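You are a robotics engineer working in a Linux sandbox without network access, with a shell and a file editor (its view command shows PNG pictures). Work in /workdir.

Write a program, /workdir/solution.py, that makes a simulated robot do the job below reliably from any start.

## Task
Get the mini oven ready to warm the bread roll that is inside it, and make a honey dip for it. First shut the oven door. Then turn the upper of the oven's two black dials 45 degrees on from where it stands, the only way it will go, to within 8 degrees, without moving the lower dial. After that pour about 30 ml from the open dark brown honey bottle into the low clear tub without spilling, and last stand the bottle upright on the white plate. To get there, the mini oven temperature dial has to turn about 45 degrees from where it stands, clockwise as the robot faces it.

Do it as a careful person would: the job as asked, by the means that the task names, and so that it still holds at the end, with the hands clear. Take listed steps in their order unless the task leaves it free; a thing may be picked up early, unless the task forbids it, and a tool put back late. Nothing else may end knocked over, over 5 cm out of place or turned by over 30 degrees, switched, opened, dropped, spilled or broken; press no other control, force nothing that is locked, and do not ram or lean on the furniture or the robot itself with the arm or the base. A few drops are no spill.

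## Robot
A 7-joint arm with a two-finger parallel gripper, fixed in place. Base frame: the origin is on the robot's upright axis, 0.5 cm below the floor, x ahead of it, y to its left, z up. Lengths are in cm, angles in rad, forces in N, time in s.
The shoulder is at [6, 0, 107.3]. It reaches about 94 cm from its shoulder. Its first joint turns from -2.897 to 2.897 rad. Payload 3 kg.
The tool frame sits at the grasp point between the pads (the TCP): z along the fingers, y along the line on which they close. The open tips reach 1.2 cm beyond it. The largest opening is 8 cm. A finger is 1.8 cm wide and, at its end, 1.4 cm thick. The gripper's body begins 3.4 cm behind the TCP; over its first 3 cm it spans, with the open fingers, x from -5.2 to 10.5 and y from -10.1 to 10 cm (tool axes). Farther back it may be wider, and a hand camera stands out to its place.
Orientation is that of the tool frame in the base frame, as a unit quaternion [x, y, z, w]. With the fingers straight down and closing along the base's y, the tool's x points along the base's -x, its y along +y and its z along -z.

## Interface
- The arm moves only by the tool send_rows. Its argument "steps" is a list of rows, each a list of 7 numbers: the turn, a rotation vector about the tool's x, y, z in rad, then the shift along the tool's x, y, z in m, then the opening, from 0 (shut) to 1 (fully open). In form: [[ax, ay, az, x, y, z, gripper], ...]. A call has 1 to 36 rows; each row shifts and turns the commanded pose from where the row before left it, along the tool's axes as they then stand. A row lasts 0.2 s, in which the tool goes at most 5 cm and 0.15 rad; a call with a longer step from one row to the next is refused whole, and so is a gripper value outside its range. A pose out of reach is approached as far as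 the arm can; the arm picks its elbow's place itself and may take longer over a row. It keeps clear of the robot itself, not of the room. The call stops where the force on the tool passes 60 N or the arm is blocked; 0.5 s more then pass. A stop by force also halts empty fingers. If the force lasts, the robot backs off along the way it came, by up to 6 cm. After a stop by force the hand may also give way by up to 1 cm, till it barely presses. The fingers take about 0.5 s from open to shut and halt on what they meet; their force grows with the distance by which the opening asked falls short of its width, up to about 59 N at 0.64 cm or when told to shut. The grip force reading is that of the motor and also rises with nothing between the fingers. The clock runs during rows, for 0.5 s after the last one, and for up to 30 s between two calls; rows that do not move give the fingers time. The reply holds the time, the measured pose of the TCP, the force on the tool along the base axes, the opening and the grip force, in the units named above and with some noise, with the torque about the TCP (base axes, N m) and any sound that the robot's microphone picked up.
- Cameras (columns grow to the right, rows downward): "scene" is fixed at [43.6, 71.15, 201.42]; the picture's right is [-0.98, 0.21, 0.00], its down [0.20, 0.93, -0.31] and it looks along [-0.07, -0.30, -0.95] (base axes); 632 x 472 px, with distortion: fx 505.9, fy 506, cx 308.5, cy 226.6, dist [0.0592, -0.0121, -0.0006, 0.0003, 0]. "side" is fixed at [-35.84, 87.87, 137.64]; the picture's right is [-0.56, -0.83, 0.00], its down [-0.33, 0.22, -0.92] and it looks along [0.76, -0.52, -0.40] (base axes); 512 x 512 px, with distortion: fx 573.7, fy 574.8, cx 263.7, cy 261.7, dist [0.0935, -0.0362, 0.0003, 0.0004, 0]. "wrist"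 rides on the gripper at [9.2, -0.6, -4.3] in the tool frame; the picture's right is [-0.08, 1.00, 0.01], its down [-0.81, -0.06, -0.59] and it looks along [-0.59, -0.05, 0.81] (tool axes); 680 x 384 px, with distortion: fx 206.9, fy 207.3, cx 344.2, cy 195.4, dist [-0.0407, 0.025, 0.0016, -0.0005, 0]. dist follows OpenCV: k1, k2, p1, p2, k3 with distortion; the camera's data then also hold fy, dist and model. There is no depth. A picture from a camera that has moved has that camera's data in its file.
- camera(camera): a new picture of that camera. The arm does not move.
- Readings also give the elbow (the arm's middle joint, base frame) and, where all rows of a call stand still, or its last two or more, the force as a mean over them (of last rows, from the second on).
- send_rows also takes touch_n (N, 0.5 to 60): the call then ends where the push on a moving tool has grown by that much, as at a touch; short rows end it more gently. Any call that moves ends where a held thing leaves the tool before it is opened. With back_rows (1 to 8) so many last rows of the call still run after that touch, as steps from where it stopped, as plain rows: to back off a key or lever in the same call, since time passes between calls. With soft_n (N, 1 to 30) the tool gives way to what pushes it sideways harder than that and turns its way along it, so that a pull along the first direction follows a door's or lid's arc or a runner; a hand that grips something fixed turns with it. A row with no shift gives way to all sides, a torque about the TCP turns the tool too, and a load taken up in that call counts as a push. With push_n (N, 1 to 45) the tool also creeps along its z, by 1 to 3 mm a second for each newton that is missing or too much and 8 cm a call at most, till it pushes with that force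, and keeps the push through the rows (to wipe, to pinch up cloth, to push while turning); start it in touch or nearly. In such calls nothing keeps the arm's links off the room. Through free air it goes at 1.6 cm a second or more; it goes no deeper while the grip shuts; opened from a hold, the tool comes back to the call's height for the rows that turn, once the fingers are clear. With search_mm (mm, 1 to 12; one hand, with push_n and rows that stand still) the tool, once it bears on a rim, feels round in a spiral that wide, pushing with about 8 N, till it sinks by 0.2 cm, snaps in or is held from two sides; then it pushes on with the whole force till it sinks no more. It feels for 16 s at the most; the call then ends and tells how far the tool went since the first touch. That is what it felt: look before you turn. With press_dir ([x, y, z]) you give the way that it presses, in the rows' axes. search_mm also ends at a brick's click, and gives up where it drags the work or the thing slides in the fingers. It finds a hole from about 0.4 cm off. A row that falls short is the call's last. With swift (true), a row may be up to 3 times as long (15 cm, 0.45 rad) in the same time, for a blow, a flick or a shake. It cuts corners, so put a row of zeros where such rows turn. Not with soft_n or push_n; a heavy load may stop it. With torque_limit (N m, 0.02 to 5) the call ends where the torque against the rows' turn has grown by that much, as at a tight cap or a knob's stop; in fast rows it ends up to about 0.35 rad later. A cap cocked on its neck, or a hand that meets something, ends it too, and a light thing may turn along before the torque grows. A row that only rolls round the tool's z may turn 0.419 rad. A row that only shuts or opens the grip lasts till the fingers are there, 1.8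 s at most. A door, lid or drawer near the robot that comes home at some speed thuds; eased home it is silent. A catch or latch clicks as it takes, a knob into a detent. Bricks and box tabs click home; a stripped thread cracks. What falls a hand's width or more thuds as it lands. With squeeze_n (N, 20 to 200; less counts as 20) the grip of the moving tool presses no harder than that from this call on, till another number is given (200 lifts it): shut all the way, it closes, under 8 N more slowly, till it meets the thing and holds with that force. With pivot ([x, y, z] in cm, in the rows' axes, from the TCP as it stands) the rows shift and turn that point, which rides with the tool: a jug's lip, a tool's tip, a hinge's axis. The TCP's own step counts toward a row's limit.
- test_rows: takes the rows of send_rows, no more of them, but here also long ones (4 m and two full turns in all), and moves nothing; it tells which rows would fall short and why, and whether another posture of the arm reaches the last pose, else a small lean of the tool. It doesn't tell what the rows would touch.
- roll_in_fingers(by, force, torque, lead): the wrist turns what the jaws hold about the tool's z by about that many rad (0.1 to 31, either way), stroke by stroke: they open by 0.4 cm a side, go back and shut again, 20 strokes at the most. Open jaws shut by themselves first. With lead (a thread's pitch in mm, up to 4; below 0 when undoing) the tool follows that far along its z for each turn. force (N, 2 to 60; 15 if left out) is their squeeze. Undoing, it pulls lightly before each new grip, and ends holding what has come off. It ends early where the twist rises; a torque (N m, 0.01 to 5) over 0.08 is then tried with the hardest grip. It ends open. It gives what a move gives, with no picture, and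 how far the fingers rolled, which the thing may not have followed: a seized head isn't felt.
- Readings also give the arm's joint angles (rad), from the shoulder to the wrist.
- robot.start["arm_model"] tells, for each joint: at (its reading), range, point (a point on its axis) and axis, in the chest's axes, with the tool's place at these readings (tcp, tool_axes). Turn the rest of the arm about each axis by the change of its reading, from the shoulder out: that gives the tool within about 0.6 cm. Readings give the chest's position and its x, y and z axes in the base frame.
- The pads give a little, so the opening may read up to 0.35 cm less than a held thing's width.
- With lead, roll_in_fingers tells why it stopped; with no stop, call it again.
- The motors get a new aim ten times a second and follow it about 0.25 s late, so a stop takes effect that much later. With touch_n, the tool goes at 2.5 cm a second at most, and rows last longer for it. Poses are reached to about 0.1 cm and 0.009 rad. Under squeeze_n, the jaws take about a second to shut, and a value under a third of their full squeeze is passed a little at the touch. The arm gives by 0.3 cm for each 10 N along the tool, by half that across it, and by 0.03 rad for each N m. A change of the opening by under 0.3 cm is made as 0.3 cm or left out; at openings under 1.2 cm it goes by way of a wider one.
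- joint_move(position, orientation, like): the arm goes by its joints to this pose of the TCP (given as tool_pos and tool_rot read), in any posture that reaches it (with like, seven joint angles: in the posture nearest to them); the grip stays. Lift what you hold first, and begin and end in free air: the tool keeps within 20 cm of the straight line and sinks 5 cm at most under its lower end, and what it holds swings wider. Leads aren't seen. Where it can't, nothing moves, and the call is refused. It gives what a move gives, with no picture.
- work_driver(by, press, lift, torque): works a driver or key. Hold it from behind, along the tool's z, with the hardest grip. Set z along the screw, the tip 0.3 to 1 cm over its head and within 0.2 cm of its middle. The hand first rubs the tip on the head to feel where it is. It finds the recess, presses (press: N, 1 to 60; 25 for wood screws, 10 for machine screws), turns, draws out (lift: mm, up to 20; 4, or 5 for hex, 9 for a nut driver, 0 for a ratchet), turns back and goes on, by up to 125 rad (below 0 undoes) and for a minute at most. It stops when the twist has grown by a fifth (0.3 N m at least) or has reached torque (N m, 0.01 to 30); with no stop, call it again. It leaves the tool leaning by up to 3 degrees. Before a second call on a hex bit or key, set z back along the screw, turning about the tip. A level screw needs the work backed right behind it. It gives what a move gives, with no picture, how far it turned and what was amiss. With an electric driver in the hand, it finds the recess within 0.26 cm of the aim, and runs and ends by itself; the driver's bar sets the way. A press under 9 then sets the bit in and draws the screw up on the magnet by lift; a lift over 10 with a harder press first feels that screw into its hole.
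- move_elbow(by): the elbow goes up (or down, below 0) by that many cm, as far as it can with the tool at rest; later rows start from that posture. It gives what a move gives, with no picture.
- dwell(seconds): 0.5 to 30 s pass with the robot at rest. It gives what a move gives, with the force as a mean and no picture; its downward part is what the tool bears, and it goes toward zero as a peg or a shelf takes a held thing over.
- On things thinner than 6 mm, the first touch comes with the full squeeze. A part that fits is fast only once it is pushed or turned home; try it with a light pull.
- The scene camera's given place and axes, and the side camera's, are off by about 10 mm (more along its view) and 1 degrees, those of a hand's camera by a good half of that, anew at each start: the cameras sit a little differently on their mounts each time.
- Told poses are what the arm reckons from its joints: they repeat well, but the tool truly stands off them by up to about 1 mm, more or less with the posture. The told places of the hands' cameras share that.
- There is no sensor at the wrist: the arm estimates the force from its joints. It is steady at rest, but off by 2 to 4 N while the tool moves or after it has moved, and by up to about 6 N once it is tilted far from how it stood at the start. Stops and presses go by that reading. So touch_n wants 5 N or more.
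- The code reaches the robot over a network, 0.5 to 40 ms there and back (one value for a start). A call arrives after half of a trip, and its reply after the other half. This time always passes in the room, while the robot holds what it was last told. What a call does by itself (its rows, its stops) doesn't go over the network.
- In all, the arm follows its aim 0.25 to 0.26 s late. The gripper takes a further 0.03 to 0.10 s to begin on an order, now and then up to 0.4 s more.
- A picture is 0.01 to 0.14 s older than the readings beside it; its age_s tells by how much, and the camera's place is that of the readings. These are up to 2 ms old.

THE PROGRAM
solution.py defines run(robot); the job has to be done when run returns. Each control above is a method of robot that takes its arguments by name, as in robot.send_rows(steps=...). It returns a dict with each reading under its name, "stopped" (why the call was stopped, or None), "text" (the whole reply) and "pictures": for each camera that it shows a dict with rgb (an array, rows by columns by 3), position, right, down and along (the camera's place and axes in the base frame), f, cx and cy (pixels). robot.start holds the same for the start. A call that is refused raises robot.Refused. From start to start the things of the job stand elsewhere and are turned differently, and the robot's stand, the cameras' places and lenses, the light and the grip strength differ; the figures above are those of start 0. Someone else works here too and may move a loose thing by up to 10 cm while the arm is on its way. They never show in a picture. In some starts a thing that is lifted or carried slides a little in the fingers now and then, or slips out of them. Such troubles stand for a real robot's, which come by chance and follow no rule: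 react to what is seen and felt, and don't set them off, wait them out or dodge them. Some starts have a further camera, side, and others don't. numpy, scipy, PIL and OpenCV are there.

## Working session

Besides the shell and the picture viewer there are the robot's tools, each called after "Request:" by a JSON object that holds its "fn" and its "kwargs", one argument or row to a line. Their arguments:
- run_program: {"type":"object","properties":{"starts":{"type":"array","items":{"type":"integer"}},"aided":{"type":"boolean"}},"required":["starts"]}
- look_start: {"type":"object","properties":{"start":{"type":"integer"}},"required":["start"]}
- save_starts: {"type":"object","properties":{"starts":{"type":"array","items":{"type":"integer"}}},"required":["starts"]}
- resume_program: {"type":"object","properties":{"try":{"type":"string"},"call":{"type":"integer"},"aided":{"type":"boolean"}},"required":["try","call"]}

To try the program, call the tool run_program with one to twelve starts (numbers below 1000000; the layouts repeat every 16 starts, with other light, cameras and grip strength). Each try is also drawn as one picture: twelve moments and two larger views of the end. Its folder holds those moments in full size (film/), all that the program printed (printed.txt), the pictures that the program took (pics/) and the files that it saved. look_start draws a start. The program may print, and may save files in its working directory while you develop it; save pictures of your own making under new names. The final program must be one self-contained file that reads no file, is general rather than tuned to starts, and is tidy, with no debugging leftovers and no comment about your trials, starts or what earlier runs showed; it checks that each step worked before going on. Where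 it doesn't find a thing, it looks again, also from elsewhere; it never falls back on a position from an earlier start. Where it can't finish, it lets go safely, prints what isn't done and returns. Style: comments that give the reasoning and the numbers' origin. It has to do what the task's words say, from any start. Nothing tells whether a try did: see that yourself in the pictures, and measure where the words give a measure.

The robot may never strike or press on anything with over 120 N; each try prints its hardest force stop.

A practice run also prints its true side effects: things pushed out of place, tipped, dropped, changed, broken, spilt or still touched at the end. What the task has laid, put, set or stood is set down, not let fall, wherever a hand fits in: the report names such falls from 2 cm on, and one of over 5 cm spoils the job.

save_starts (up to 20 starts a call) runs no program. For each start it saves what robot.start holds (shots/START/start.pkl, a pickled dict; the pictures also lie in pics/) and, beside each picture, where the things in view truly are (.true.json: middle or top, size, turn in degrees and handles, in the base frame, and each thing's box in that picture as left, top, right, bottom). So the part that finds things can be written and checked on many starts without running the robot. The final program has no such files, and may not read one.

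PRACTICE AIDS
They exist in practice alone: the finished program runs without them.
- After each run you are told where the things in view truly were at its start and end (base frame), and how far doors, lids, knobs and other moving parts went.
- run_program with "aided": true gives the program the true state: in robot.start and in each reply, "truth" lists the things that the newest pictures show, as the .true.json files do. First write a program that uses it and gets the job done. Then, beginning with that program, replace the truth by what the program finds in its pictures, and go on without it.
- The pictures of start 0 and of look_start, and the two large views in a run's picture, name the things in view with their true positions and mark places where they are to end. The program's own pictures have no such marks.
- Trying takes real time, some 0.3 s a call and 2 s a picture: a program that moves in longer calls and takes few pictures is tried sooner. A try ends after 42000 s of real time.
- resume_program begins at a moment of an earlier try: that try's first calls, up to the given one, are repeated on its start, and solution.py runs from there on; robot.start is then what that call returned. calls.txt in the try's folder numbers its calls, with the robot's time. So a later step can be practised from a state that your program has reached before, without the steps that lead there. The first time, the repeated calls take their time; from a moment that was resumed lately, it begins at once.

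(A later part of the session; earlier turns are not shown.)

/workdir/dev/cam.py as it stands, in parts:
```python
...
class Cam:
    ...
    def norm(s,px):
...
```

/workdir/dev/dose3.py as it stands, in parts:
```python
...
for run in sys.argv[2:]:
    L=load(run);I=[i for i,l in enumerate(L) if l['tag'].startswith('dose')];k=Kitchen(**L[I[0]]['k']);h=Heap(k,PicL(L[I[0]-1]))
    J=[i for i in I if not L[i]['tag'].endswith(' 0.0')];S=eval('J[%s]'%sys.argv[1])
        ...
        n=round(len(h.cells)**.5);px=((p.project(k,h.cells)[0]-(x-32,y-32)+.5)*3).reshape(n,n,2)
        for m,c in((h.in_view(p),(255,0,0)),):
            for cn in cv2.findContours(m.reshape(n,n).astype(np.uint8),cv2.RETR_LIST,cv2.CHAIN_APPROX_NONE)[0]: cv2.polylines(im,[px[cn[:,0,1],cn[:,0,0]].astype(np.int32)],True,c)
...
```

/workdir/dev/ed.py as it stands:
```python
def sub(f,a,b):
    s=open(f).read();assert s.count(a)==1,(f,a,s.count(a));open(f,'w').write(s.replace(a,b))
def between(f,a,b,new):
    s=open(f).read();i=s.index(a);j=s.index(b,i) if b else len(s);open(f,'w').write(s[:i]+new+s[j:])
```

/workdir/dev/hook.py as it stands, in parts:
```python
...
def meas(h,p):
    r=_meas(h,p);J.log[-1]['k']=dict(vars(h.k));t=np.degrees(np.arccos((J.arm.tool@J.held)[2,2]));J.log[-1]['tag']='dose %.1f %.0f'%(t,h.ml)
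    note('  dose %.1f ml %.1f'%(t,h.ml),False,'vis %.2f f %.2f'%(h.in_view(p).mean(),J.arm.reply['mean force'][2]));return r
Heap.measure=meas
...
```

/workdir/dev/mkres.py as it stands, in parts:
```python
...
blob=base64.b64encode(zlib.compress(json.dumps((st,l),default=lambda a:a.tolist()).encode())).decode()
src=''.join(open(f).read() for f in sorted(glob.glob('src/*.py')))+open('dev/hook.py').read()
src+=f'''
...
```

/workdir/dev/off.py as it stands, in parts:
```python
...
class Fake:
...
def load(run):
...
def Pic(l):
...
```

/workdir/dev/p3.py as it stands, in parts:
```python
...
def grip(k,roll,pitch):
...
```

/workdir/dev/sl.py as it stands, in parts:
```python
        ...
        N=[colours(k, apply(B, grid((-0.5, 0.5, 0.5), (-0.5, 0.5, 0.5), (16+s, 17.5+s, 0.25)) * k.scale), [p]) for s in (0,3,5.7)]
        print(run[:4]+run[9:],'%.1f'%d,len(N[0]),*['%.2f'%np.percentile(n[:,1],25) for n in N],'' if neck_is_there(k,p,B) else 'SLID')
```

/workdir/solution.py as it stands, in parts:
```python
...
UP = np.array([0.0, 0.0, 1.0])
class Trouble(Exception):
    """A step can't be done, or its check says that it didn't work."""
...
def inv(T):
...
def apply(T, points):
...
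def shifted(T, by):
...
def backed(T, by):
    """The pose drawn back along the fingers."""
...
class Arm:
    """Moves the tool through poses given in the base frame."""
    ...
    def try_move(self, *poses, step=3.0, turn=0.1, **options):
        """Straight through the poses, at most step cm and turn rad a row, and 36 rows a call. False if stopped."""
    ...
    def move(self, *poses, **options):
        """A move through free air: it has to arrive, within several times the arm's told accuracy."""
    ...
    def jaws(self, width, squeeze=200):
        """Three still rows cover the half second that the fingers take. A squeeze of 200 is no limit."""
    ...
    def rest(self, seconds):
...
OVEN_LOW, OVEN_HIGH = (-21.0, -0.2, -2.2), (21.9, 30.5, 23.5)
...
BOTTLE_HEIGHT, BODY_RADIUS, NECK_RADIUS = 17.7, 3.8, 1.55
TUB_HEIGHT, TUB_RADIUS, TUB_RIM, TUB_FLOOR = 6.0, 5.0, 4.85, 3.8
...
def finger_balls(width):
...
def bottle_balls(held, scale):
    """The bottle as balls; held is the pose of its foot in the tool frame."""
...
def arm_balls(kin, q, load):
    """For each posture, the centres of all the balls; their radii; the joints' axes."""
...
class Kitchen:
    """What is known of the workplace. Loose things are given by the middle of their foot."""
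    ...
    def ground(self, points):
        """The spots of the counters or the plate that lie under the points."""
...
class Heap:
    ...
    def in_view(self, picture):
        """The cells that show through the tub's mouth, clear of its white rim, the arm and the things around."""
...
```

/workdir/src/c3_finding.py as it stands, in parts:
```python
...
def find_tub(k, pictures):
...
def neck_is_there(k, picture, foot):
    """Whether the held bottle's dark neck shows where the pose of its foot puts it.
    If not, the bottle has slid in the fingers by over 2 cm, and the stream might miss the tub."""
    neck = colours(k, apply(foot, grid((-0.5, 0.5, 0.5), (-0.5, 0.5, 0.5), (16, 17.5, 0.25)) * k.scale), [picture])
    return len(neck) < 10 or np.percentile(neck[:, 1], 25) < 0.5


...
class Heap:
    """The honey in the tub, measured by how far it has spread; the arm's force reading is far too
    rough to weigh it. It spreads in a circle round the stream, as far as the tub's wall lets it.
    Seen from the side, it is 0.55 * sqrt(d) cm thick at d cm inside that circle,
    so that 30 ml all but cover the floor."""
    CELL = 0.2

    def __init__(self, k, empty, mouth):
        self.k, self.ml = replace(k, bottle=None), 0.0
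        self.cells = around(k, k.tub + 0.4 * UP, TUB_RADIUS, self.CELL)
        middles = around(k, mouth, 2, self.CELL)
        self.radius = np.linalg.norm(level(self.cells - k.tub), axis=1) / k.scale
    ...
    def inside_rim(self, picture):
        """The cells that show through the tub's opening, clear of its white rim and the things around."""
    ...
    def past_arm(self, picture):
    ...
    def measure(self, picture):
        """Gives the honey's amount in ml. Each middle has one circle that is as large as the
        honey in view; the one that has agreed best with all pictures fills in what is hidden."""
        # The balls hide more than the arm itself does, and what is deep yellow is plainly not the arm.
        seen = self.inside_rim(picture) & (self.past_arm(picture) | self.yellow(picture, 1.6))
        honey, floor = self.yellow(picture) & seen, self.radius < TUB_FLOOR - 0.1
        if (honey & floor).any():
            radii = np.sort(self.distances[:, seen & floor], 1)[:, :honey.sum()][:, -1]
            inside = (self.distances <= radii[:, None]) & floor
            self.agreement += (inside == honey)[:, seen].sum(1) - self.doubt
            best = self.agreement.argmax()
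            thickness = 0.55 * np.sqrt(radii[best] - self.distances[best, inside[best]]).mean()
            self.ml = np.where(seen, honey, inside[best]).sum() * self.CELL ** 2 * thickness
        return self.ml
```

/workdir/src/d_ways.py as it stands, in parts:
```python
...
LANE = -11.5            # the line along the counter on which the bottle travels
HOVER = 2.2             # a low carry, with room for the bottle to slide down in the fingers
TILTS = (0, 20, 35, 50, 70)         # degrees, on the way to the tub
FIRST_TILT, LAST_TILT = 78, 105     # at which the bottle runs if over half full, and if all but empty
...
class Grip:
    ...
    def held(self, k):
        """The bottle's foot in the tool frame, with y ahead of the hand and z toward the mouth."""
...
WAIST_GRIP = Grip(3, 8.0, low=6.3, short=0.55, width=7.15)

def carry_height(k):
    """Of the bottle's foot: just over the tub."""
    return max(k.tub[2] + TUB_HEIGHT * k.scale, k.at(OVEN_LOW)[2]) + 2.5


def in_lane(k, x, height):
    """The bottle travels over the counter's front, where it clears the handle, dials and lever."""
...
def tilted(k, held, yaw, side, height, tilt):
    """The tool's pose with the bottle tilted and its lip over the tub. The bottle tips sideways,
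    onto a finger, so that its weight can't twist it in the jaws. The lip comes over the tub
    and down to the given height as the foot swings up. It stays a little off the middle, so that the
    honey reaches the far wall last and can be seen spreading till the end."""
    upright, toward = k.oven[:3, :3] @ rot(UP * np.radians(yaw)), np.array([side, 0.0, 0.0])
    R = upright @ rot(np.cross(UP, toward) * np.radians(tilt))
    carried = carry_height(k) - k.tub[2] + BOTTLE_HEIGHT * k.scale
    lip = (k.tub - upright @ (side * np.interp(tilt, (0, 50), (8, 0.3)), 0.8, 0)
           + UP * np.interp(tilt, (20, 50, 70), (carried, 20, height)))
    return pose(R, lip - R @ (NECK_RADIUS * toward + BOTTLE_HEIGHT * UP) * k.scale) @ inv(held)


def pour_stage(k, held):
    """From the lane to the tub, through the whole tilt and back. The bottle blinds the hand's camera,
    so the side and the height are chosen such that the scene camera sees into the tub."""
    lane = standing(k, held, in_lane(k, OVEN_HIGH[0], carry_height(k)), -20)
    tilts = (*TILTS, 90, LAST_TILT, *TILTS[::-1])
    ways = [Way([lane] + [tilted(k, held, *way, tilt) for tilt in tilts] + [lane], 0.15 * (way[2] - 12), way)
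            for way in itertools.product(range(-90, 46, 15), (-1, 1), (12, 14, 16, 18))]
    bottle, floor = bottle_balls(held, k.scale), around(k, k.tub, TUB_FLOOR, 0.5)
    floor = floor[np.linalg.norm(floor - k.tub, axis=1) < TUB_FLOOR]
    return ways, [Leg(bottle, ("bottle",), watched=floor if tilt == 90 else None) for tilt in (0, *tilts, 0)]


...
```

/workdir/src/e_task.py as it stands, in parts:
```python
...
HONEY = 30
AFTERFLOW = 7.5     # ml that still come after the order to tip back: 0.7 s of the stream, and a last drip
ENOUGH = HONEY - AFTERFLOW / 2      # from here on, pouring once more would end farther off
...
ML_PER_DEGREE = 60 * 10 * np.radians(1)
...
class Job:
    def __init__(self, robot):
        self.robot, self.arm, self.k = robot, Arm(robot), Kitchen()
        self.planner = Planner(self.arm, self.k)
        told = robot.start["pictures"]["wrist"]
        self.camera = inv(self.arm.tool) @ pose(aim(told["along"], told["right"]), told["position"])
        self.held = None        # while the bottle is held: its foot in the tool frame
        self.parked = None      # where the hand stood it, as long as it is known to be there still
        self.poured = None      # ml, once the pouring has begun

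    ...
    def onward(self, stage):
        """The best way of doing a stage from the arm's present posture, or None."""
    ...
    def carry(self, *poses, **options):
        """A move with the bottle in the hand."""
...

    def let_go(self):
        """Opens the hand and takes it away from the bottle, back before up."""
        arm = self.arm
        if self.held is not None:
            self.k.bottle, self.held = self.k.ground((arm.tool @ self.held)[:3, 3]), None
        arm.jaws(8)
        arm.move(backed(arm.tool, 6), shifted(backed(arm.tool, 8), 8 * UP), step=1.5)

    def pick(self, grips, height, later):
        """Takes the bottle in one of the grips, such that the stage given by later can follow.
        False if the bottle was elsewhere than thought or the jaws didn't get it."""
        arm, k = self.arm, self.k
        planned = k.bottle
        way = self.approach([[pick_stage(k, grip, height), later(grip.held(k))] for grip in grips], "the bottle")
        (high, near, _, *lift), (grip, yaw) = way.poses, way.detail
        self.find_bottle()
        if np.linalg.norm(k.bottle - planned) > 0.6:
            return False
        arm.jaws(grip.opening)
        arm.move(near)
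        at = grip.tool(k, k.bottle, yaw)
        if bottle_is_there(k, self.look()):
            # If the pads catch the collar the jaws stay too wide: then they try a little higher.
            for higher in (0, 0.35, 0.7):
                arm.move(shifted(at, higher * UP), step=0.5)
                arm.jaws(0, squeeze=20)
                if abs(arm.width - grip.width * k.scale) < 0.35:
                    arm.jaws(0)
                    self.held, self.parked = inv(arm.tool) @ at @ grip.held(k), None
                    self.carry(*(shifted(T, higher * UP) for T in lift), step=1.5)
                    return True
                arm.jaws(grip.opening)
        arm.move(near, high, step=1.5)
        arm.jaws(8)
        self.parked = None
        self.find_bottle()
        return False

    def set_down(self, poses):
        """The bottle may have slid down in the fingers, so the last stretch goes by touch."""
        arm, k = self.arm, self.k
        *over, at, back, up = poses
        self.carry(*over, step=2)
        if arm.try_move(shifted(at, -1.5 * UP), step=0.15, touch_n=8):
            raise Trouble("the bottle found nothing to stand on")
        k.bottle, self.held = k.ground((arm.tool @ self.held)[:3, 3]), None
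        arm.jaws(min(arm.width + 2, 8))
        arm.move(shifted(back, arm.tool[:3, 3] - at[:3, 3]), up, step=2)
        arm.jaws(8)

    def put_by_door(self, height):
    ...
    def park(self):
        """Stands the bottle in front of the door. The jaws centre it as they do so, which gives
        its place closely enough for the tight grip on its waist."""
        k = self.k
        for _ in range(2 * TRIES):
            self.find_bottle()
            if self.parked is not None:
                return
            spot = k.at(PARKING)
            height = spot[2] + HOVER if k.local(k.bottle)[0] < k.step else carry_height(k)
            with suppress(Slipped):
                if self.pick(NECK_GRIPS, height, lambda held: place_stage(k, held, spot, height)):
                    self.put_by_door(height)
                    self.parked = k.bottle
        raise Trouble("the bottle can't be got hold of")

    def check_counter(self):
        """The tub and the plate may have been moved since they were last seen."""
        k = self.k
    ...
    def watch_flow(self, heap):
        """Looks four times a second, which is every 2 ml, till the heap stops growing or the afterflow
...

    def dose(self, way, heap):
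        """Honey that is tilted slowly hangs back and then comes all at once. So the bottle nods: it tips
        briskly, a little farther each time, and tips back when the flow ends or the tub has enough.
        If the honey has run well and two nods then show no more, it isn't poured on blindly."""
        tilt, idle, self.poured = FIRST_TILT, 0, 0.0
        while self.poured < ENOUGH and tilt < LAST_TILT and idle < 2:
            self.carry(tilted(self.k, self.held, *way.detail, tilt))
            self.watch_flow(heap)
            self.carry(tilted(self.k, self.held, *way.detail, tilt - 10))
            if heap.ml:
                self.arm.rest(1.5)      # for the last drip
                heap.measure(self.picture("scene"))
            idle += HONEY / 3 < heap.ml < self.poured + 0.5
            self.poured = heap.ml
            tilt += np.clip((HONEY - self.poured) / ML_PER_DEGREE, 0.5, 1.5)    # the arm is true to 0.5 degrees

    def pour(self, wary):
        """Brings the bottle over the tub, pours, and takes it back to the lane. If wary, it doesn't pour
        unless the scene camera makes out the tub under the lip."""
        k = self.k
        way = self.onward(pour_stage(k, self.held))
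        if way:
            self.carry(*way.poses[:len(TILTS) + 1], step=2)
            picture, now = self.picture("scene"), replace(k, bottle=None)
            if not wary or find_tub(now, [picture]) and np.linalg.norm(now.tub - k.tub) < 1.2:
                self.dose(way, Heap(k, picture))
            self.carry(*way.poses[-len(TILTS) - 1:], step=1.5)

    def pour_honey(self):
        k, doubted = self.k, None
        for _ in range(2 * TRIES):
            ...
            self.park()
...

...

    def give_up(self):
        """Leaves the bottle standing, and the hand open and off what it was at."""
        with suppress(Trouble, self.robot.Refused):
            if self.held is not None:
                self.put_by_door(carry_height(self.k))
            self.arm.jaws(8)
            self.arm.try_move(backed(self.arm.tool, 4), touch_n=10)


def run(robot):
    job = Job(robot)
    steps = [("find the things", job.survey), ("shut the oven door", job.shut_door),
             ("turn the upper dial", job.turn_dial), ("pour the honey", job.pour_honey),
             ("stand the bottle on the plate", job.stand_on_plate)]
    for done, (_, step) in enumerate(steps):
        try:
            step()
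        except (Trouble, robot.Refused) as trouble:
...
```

```bash
cd /workdir && sed -i 's/np.percentile(neck\[:, 1\], 25) < 0.5/np.percentile(neck[:, 1], 10) < 0.6/' src/c3_finding.py; sed -i 's/n\[:,1\],25/n[:,1],10/' dev/sl.py; python3 dev/sl.py | awk '$4>0.25 || $2>0.5'; cat > /tmp/ed2.py <<'E'
exec(open('/workdir/dev/ed.py').read())
F='src/d_ways.py'
sub(F,'''HOVER = 2.2             # a low carry, with room for the bottle to slide down in the fingers
''','''HOVER = 2.2             # held by its neck, the bottle can slide down this far and stay in the fingers
SAG = 7.0               # and held by its waist, this far: to its collar
''')
sub(F,'''def carry_height(k):
    """Of the bottle's foot: just over the tub."""
    return max(k.tub[2] + TUB_HEIGHT * k.scale, k.at(OVEN_LOW)[2]) + 2.5
''','''def carry_height(k, slide=HOVER):
    """Of the bottle's foot, such that it passes over the tub even after that slide."""
    return max(k.tub[2] + TUB_HEIGHT * k.scale, k.at(OVEN_LOW)[2]) + slide + 0.3
''')
sub(F,'carried = carry_height(k) - k.tub[2]','carried = carry_height(k, SAG) - k.tub[2]')
sub(F,'in_lane(k, OVEN_HIGH[0], carry_height(k)), -20)','in_lane(k, OVEN_HIGH[0], carry_height(k, SAG)), -20)')
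F='src/e_task.py'
sub(F,'AFTERFLOW = 7.5     # ml that still come after the order to tip back: 0.7 s of the stream, and a last drip',
 'AFTERFLOW = 8.5     # ml that still come after the order to tip back: 0.8 s of the stream, and a last drip')
between(F,'    def set_down(','        k.bottle, self.held = k.ground((arm.tool @ self.held)[:3, 3]), None\n        arm.jaws(min','''    def set_down(self, poses):
        """The bottle may have slid down in the fingers, so it is lowered by touch, slowest where it should land.
        Both forces are well over the 4 N by which the reading wanders."""
        arm, k = self.arm, self.k
        *over, hover, at, back, up = poses
        self.carry(*over, step=2)
        if arm.try_move(hover, step=0.4, touch_n=12) and arm.try_move(shifted(at, -1.5 * UP), step=0.15, touch_n=8):
            raise Trouble("the bottle found nothing to stand on")
''')
between(F,'    def dose(','    def pour_honey(','''    def dose(self, way, heap):
        """Honey that is tilted slowly hangs back and then comes all at once. So the bottle nods: it tips
        briskly, a little farther each time, and tips back when the flow ends or the tub has enough.
        Once it runs well, a nod counts for the least step's worth even if the heap's growth is hidden."""
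        tilt, least_step, self.poured = FIRST_TILT, 0.5, 0.0    # the arm is true to 0.5 degrees
        while self.poured < ENOUGH and tilt < LAST_TILT:
            self.carry(tilted(self.k, self.held, *way.detail, tilt))
            self.watch_flow(heap)
            self.carry(tilted(self.k, self.held, *way.detail, tilt - 10))
            if heap.ml:
                self.arm.rest(1.5)      # for the last drip
                heap.measure(self.picture("scene"))
            self.poured = max(heap.ml, self.poured + (self.poured > HONEY / 3) * least_step * ML_PER_DEGREE)
            tilt += np.clip((HONEY - self.poured) / ML_PER_DEGREE, least_step, 1.5)

    def pour(self, wary):
        """Brings the bottle over the tub, pours, and takes it back to the lane. If wary, it doesn't pour
        unless the scene camera makes out both the tub and the bottle's neck where they should be."""
        k = self.k
        way = self.onward(pour_stage(k, self.held))
        if way:
            self.carry(*way.poses[:len(TILTS) + 1], step=2)
            picture, now, foot = self.picture("scene"), replace(k, bottle=None), self.arm.tool @ self.held
            if not wary or (neck_is_there(now, picture, foot)
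                            and find_tub(now, [picture]) and np.linalg.norm(now.tub - k.tub) < 1.2):
                self.dose(way, Heap(k, picture, apply(foot, BOTTLE_HEIGHT * k.scale * UP)))
            self.carry(*way.poses[-len(TILTS) - 1:], step=1.5)

''')
sub(F,'''            with suppress(Slipped):
                if self.pick([WAIST_GRIP], carry_height(k), lambda held: pour_stage(k, held)):
                    self.pour(wary)
                    doubted = k.tub
                    self.put_by_door(carry_height(k))
''','''            with suppress(Slipped):
                if self.pick([WAIST_GRIP], carry_height(k, SAG), lambda held: pour_stage(k, held)):
                    # The jaws settle by 0.15 cm at most. More means that the bottle has slid on the way up.
                    if abs(self.arm.width - self.gripped) < 0.18:
                        self.pour(wary)
                        doubted = k.tub
                    self.put_by_door(carry_height(k, SAG))
''')
sub(F,'''        self.parked = None      # where''','''        self.gripped = None     # the jaws' opening when they took it
        self.parked = None      # where''')
sub(F,'self.held, self.parked = inv(arm.tool) @ at @ grip.held(k), None','self.held, self.gripped, self.parked = inv(arm.tool) @ at @ grip.held(k), arm.width, None')
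between(F,'    def give_up(','def run(','''    def give_up(self):
        """Leaves the bottle standing, by the door or else right under the hand, and the hand open and clear."""
        arm, k, setbacks = self.arm, self.k, suppress(Trouble, self.robot.Refused)
        with setbacks:
            if self.held is not None:
                self.put_by_door(carry_height(k, SAG))
        with setbacks:
            if self.held is not None and (arm.tool @ self.held)[2, 2] > 0.99:
                foot = (arm.tool @ self.held)[:3, 3]
                at = shifted(arm.tool, k.ground(foot) - foot)
                self.set_down([shifted(at, HOVER * UP), at, backed(at, 5), shifted(backed(at, 8), 12 * UP)])
            if self.held is None:
                arm.jaws(8)
                arm.try_move(backed(arm.tool, 4), touch_n=10)


''')
E
python3 /tmp/ed2.py && cat src/*.py > solution.py && awk 'length>120' solution.py; cat dev/dry.py
```

```text
016_101 0.6 63 0.06 1.53 1.51 
017_8 2.0 63 0.39 2.04 1.34 
020_220 2.1 63 0.31 2.23 1.96 
020_220 1.0 63 0.07 1.50 1.37 
020_223 2.5 63 1.01 1.76 1.79 SLID
020_223 0.9 63 0.07 1.70 1.76 
021_226 -0.0 63 0.44 0.91 1.01 
021_227 6.4 63 1.11 1.28 1.39 SLID
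# dry.py n[:what:when:dx:dy] ... : runs Job on a kinematic stand-in with true finders
exec(open('/workdir/dev/off.py').read());exec(open('/workdir/dev/why.py').read())
TO={int(a.split('start')[1]):b for a,b in pickle.load(open('/workdir/dev/toast.pkl','rb')).items()}
class Dry(Fake):
    class Refused(Exception): pass
    def __init__(s,n):
        Fake.__init__(s,n);s.kin=Kinematics(s.start);s.q=np.array(s.start['joint angles']);s.w=8;s.K=true_kitchen(tab.truth(n))
        if n%16 in TO: s.K.toaster,s.K.toaster_size=TO[n%16]
    def rep(s,st=None):
        R,p=s.kin.forward(s.q)[:2];return {"joint angles":list(s.q),"tool_pos":p[0],"tool_rot":Rotation.from_matrix(R[0]).as_quat(),"width":s.w,"stopped":st,"mean force":[0,0,0]}
    def joint_move(s,position,orientation,like): s.q=np.array(like);return s.rep()
    def dwell(s,seconds): return s.rep()
    def send_rows(s,steps,touch_n=None,squeeze_n=None):
        R,p=s.kin.forward(s.q)[:2];T=pose(R[0],p[0]);K=s.K
        for r in steps:
            T=T@pose(rot(r[:3]),np.multiply(r[3:6],100));s.q=s.kin.solve(s.q[None],T[None,:3,:3],T[None,:3,3],3)[0][0]
            if J.held is not None:
                f=(T@J.held)[:3,3];K.bottle=K.ground(f)
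                if touch_n and f[2]<K.bottle[2]: return s.rep('touch')
            else:
                s.w=8*r[6];d=T[:3,3]-K.bottle
                if not s.w and np.linalg.norm(T[:3,3]-K.at(DIAL))<3: s.w=3.1*K.scale;s.dial=45
                elif not s.w and np.linalg.norm(d[:2])<1: s.w=(3.15 if d[2]>13 else 7.1)*K.scale
                elif touch_n: K.door=0
        return s.rep()
    dial=0
def true(*names):
    def f(k,p,*a):
        for n in names: setattr(k,n,getattr(RB.K,n))
        return True
    return f
spot_oven=find_oven=true('hinge','yaw','door','scale');find_fingers=true();find_door=true('door');find_plate=true('plate');find_tub=true('tub');find_bottle=true('bottle');find_toaster=true('toaster','toaster_size')
fit=lambda *a:0;dial_angle=lambda *a:RB.dial
class NoPic: told=np.eye(4)
class Heap:
    ml=0;vis=0
    def __init__(h,k,p): pass
    def measure(h,p):
        b=h.ml;h.ml=max(b,12*(np.degrees(np.arccos((J.arm.tool@J.held)[2,2]))-86));Heap.vis=in_sight(*arm_balls(J.arm.kin,J.arm.joints,bottle_balls(J.held,1))[:2],J.planner.eye,around(J.k,J.k.tub,3,.5)).mean();return h.ml-b
Base=Job;ACT=[]
def event(what):
    for a in list(ACT):
        if a[1] in what.replace(' ','_'):
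            ACT.remove(a);K=RB.K;rng=np.random.default_rng(int(a[2]));old=getattr(K,a[0]);r=dict(bottle=4,tub=5.2,plate=10.2)[a[0]]
            for _ in range(300):
                d=rng.uniform(4,10)*unit(level(rng.normal(size=3)));new=old+d;L=K.local(new)
                if all(K.gap(new+h*UP,(a[0],'counter','others'))>r for h in (1,5)) and L[1]>-15.5+r*.75 and (L[0]-K.step)*np.sign(K.local(old)[0]-K.step)>r: setattr(K,a[0],new);print('[moved',a[0],L[:2].round(),end='] ');break
class Job(Base):
    def __init__(s,r):
        global J;J=s;Base.__init__(s,r)
    def picture(s,c): return NoPic
    def say(s,w,what):
        d=w.detail
        if s.planner.least[0]<.5: print('BARE',what,end=' ')
        if VERB or what=='pour': print((d[0].pitch,d[1]) if what=='the bottle' else d,end=' ')
        event(what+(' waist' if what=='the bottle' and d[0] is WAIST_GRIP else '')+(' late' if s.poured else ''));return w
    def approach(s,c,what):
        try: return s.say(Base.approach(s,c,what),what)
        except Trouble:
            if VERB: [why(s.planner,st) for st in c]
            raise
    def onward(s,c):
        w=Base.onward(s,c)
        if not w: print('no onward',end=' ');VERB and why(s.planner,[c],False)
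        return w and s.say(w,'pour' if isinstance(w.detail,tuple) else 'place')
VERB='-v' in sys.argv
for a in sys.argv[1+VERB:]:
    a=a.split(':');ACT=[a[1:]] if a[1:] else [];RB=Dry(int(a[0]));t=time.time();print(':'.join(a),end=' ');run(RB);print('vis %.2f'%Heap.vis,'%.0fs'%(time.time()-t),flush=True)
```

```bash
cd /workdir && cat > /tmp/ed3.py <<'E'
exec(open('/workdir/dev/ed.py').read())
F='src/e_task.py'
between(F,'    def let_go(','        arm.jaws(8)\n        arm.move(backed(arm.tool, 6)','''    def let_go(self):
        """Frees the hand where it is, and takes it away from the bottle, back before up. If the jaws
        still have the bottle, or have caught it again by its neck, they first lower it till it stands."""
        arm, foot = self.arm, (self.arm.tool @ self.held)[:3, 3]
        self.k.bottle, self.held = self.k.ground(foot), None
        if arm.width > NECK_RADIUS:
            arm.try_move(shifted(arm.tool, self.k.bottle - foot - UP), step=0.2, touch_n=8)
''')
between(F,'    def give_up(','def run(','''    def give_up(self):
        """Leaves the bottle standing, by the door or else right under the hand, and the hand open and clear.
        A bottle that can't be brought upright is safer in the hand."""
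        arm, setbacks = self.arm, suppress(Trouble, self.robot.Refused)
        with setbacks:
            if self.held is not None:
                self.put_by_door(carry_height(self.k, SAG))
        with setbacks:
            if self.held is None:
                arm.jaws(8)
                arm.try_move(backed(arm.tool, 4), touch_n=10)
            elif (arm.tool @ self.held)[2, 2] > 0.99:
                self.let_go()


''')
F='dev/dry.py'
sub(F,'def __init__(h,k,p): pass','def __init__(h,k,p,m): pass')
sub(F,'return h.ml-b','return h.ml')
sub(F,'fit=lambda *a:0;','fit=lambda *a:0;neck_is_there=lambda *a:True;time.sleep=lambda s:0;')
sub('dev/hook.py',"h.in_view(p).mean(),J.arm.reply['mean force'][2]","h.past_arm(p).mean(),0")
sub('dev/dose3.py',"h=Heap(k,PicL(L[I[0]-1]))","h=Heap(k,PicL(L[I[0]-1]),apply(L[I[0]-1]['tool']@L[I[0]-1]['held'],BOTTLE_HEIGHT*k.scale*UP))")
sub('dev/dose3.py',"h.in_view(p)","h.inside_rim(p)&h.past_arm(p)")
E
python3 /tmp/ed3.py && cat src/*.py > solution.py && awk 'length>120' solution.py; python3 -m pyflakes solution.py 2>&1 | head -5; cat > dev/h9.py <<'E'
exec(open('/workdir/dev/off.py').read())
def PicL(l):
    p=Pic(l);arm=Arm(Fake(0));p.arm_balls=arm_balls(arm.kin,l['joints'],np.vstack([finger_balls(l['width']),bottle_balls(l['held'],l['k']['scale'])]))[:2];return p
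for run in sys.argv[1:]:
    L=load(run);I=[i for i,l in enumerate(L) if l['tag'].startswith('dose')];k=Kitchen(**L[I[0]]['k']);l=L[I[0]-1];h=Heap(k,PicL(l),apply(l['tool']@l['held'],BOTTLE_HEIGHT*k.scale*UP));o=[];T=0
    for i in I:
        p=PicL(L[i]);t=time.process_time();o.append(h.measure(p));T=time.process_time()-t
    print(run[9:],np.round(o[-6:],1),L[I[-1]]['tag'],'off %.1f t %.3f'%((h.doubt[h.agreement.argmax()]/20)**.5,T))
E
(python3 dev/h9.py 021_start{224,225,226,230,231,235,237,220,99} 020_start{0,218,213,217,212,216,220,222} 017_start8; python3 dev/dry.py 0 1 2 3 4 5 6 7) > /tmp/o1.txt 2>&1 & python3 dev/dry.py 8 9 10 11 12 13 14 15 > /tmp/o2.txt 2>&1; wait; cat /tmp/o1.txt /tmp/o2.txt
```

```text
python3.13: No module named pyflakes
224 [18.4 21.7 21.8 21.7 23.1 35.3] dose 77.8 34.8 off 0.2 t 0.011
225 [19.5 19.6 24.  24.9 26.2 35.7] dose 79.0 35.7 off 0.2 t 0.011
226 [33.6 33.8 34.4 34.2 34.5 34.4] dose 86.9 22.3 off 0.3 t 0.008
230 [18.1 20.8 21.9 23.9 25.5 32.5] dose 80.3 31.0 off 0.2 t 0.010
231 [16.4 21.5 21.9 23.  23.8 36.8] dose 80.7 34.5 off 0.4 t 0.009
235 [15.4 17.8 19.7 21.7 23.6 30.3] dose 80.3 29.9 off 0.3 t 0.009
237 [16.2 17.6 20.2 22.2 23.7 38.7] dose 80.2 38.2 off 0.2 t 0.010
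220 [16.4 18.2 19.8 21.8 23.8 34. ] dose 83.0 33.4 off 0.2 t 0.010
99 [17.3 19.2 21.  23.3 24.9 32.1] dose 78.6 30.3 off 0.2 t 0.009
0 [13.3 13.3 14.2 14.2 14.3 17.2] dose 77.5 16.3 off 0.2 t 0.010
218 [17.6 17.4 17.6 17.4 17.4 20.7] dose 81.3 18.4 off 0.2 t 0.010
213 [15.9 18.1 20.2 22.3 22.5 26.7] dose 83.1 23.1 off 0.6 t 0.010
217 [18.9 20.4 21.  21.2 21.  23.6] dose 80.8 22.4 off 0.3 t 0.009
212 [27.8 27.6 27.7 27.5 27.2 30.7] dose 79.9 25.6 off 0.0 t 0.009
216 [22.7 24.7 25.7 32.5 33.5 34.5] dose 78.7 28.7 off 0.0 t 0.009
220 [23.  24.6 26.3 29.6 29.7 33.4] dose 85.7 29.5 off 1.4 t 0.009
222 [22.  23.8 26.1 33.3 34.3 35.7] dose 81.0 30.4 off 0.3 t 0.008
8 [ 3.7 19.1 28.6 34.  34.1 33.9] dose 93.1 28 off 1.4 t 0.009
0 (-45, -1, 18) Done, with about 30 ml of honey in the tub.
vis 1.00 25s
1 (-45, -1, 18) Done, with about 30 ml of honey in the tub.
vis 0.78 26s
2 (-75, -1, 18) Done, with about 30 ml of honey in the tub.
vis 0.93 23s
3 (-45, -1, 18) Done, with about 30 ml of honey in the tub.
vis 0.80 28s
4 (-45, -1, 18) Done, with about 30 ml of honey in the tub.
vis 1.00 29s
5 (-75, -1, 18) Done, with about 30 ml of honey in the tub.
vis 0.97 29s
6 (-45, -1, 18) Done, with about 30 ml of honey in the tub.
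vis 0.91 27s
7 (-30, 1, 18) Done, with about 30 ml of honey in the tub.
vis 0.85 23s
8 (-45, -1, 18) Done, with about 30 ml of honey in the tub.
vis 0.79 24s
9 (-60, -1, 18) Done, with about 30 ml of honey in the tub.
vis 1.00 25s
10 (-60, -1, 18) Done, with about 30 ml of honey in the tub.
vis 0.99 24s
11 (-30, 1, 16) Done, with about 30 ml of honey in the tub.
vis 0.64 26s
12 (-45, -1, 18) Done, with about 30 ml of honey in the tub.
vis 0.73 26s
13 (-90, -1, 18) Done, with about 30 ml of honey in the tub.
vis 0.98 32s
14 (-45, -1, 18) Done, with about 30 ml of honey in the tub.
vis 0.91 27s
15 (-15, 1, 18) Done, with about 30 ml of honey in the tub.
vis 1.00 23s
```

```bash
cd /workdir; sed -i 's/0\.55 \* sqrt(d)/0.52 * sqrt(d)/; s/thickness = 0\.55 \*/thickness = 0.52 */' src/c3_finding.py && sed -i 's/^AFTERFLOW = 8.5     # ml that still come after the order to tip back: 0.8 s/AFTERFLOW = 9.0     # ml that still come after the order to tip back: 0.9 s/' src/e_task.py && cat src/*.py > solution.py && cp solution.py dev/final_022.py && grep -n "0\.52\|^AFTERFLOW" solution.py; python3 dev/dry.py 3 2:tub:pour:1
```

```text
965:    Seen from the side, it is 0.52 * sqrt(d) cm thick at d cm inside that circle,
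1012:            thickness = 0.52 * np.sqrt(radii[best] - self.distances[best, inside[best]]).mean()
1182:AFTERFLOW = 9.0     # ml that still come after the order to tip back: 0.9 s of the stream, and a last drip
3 (-45, -1, 18) Done, with about 30 ml of honey in the tub.
vis 0.80 31s
2:tub:pour:1 (-75, -1, 18) [moved tub [51. -9.]] (-75, -1, 18) Done, with about 30 ml of honey in the tub.
vis 1.00 41s
```

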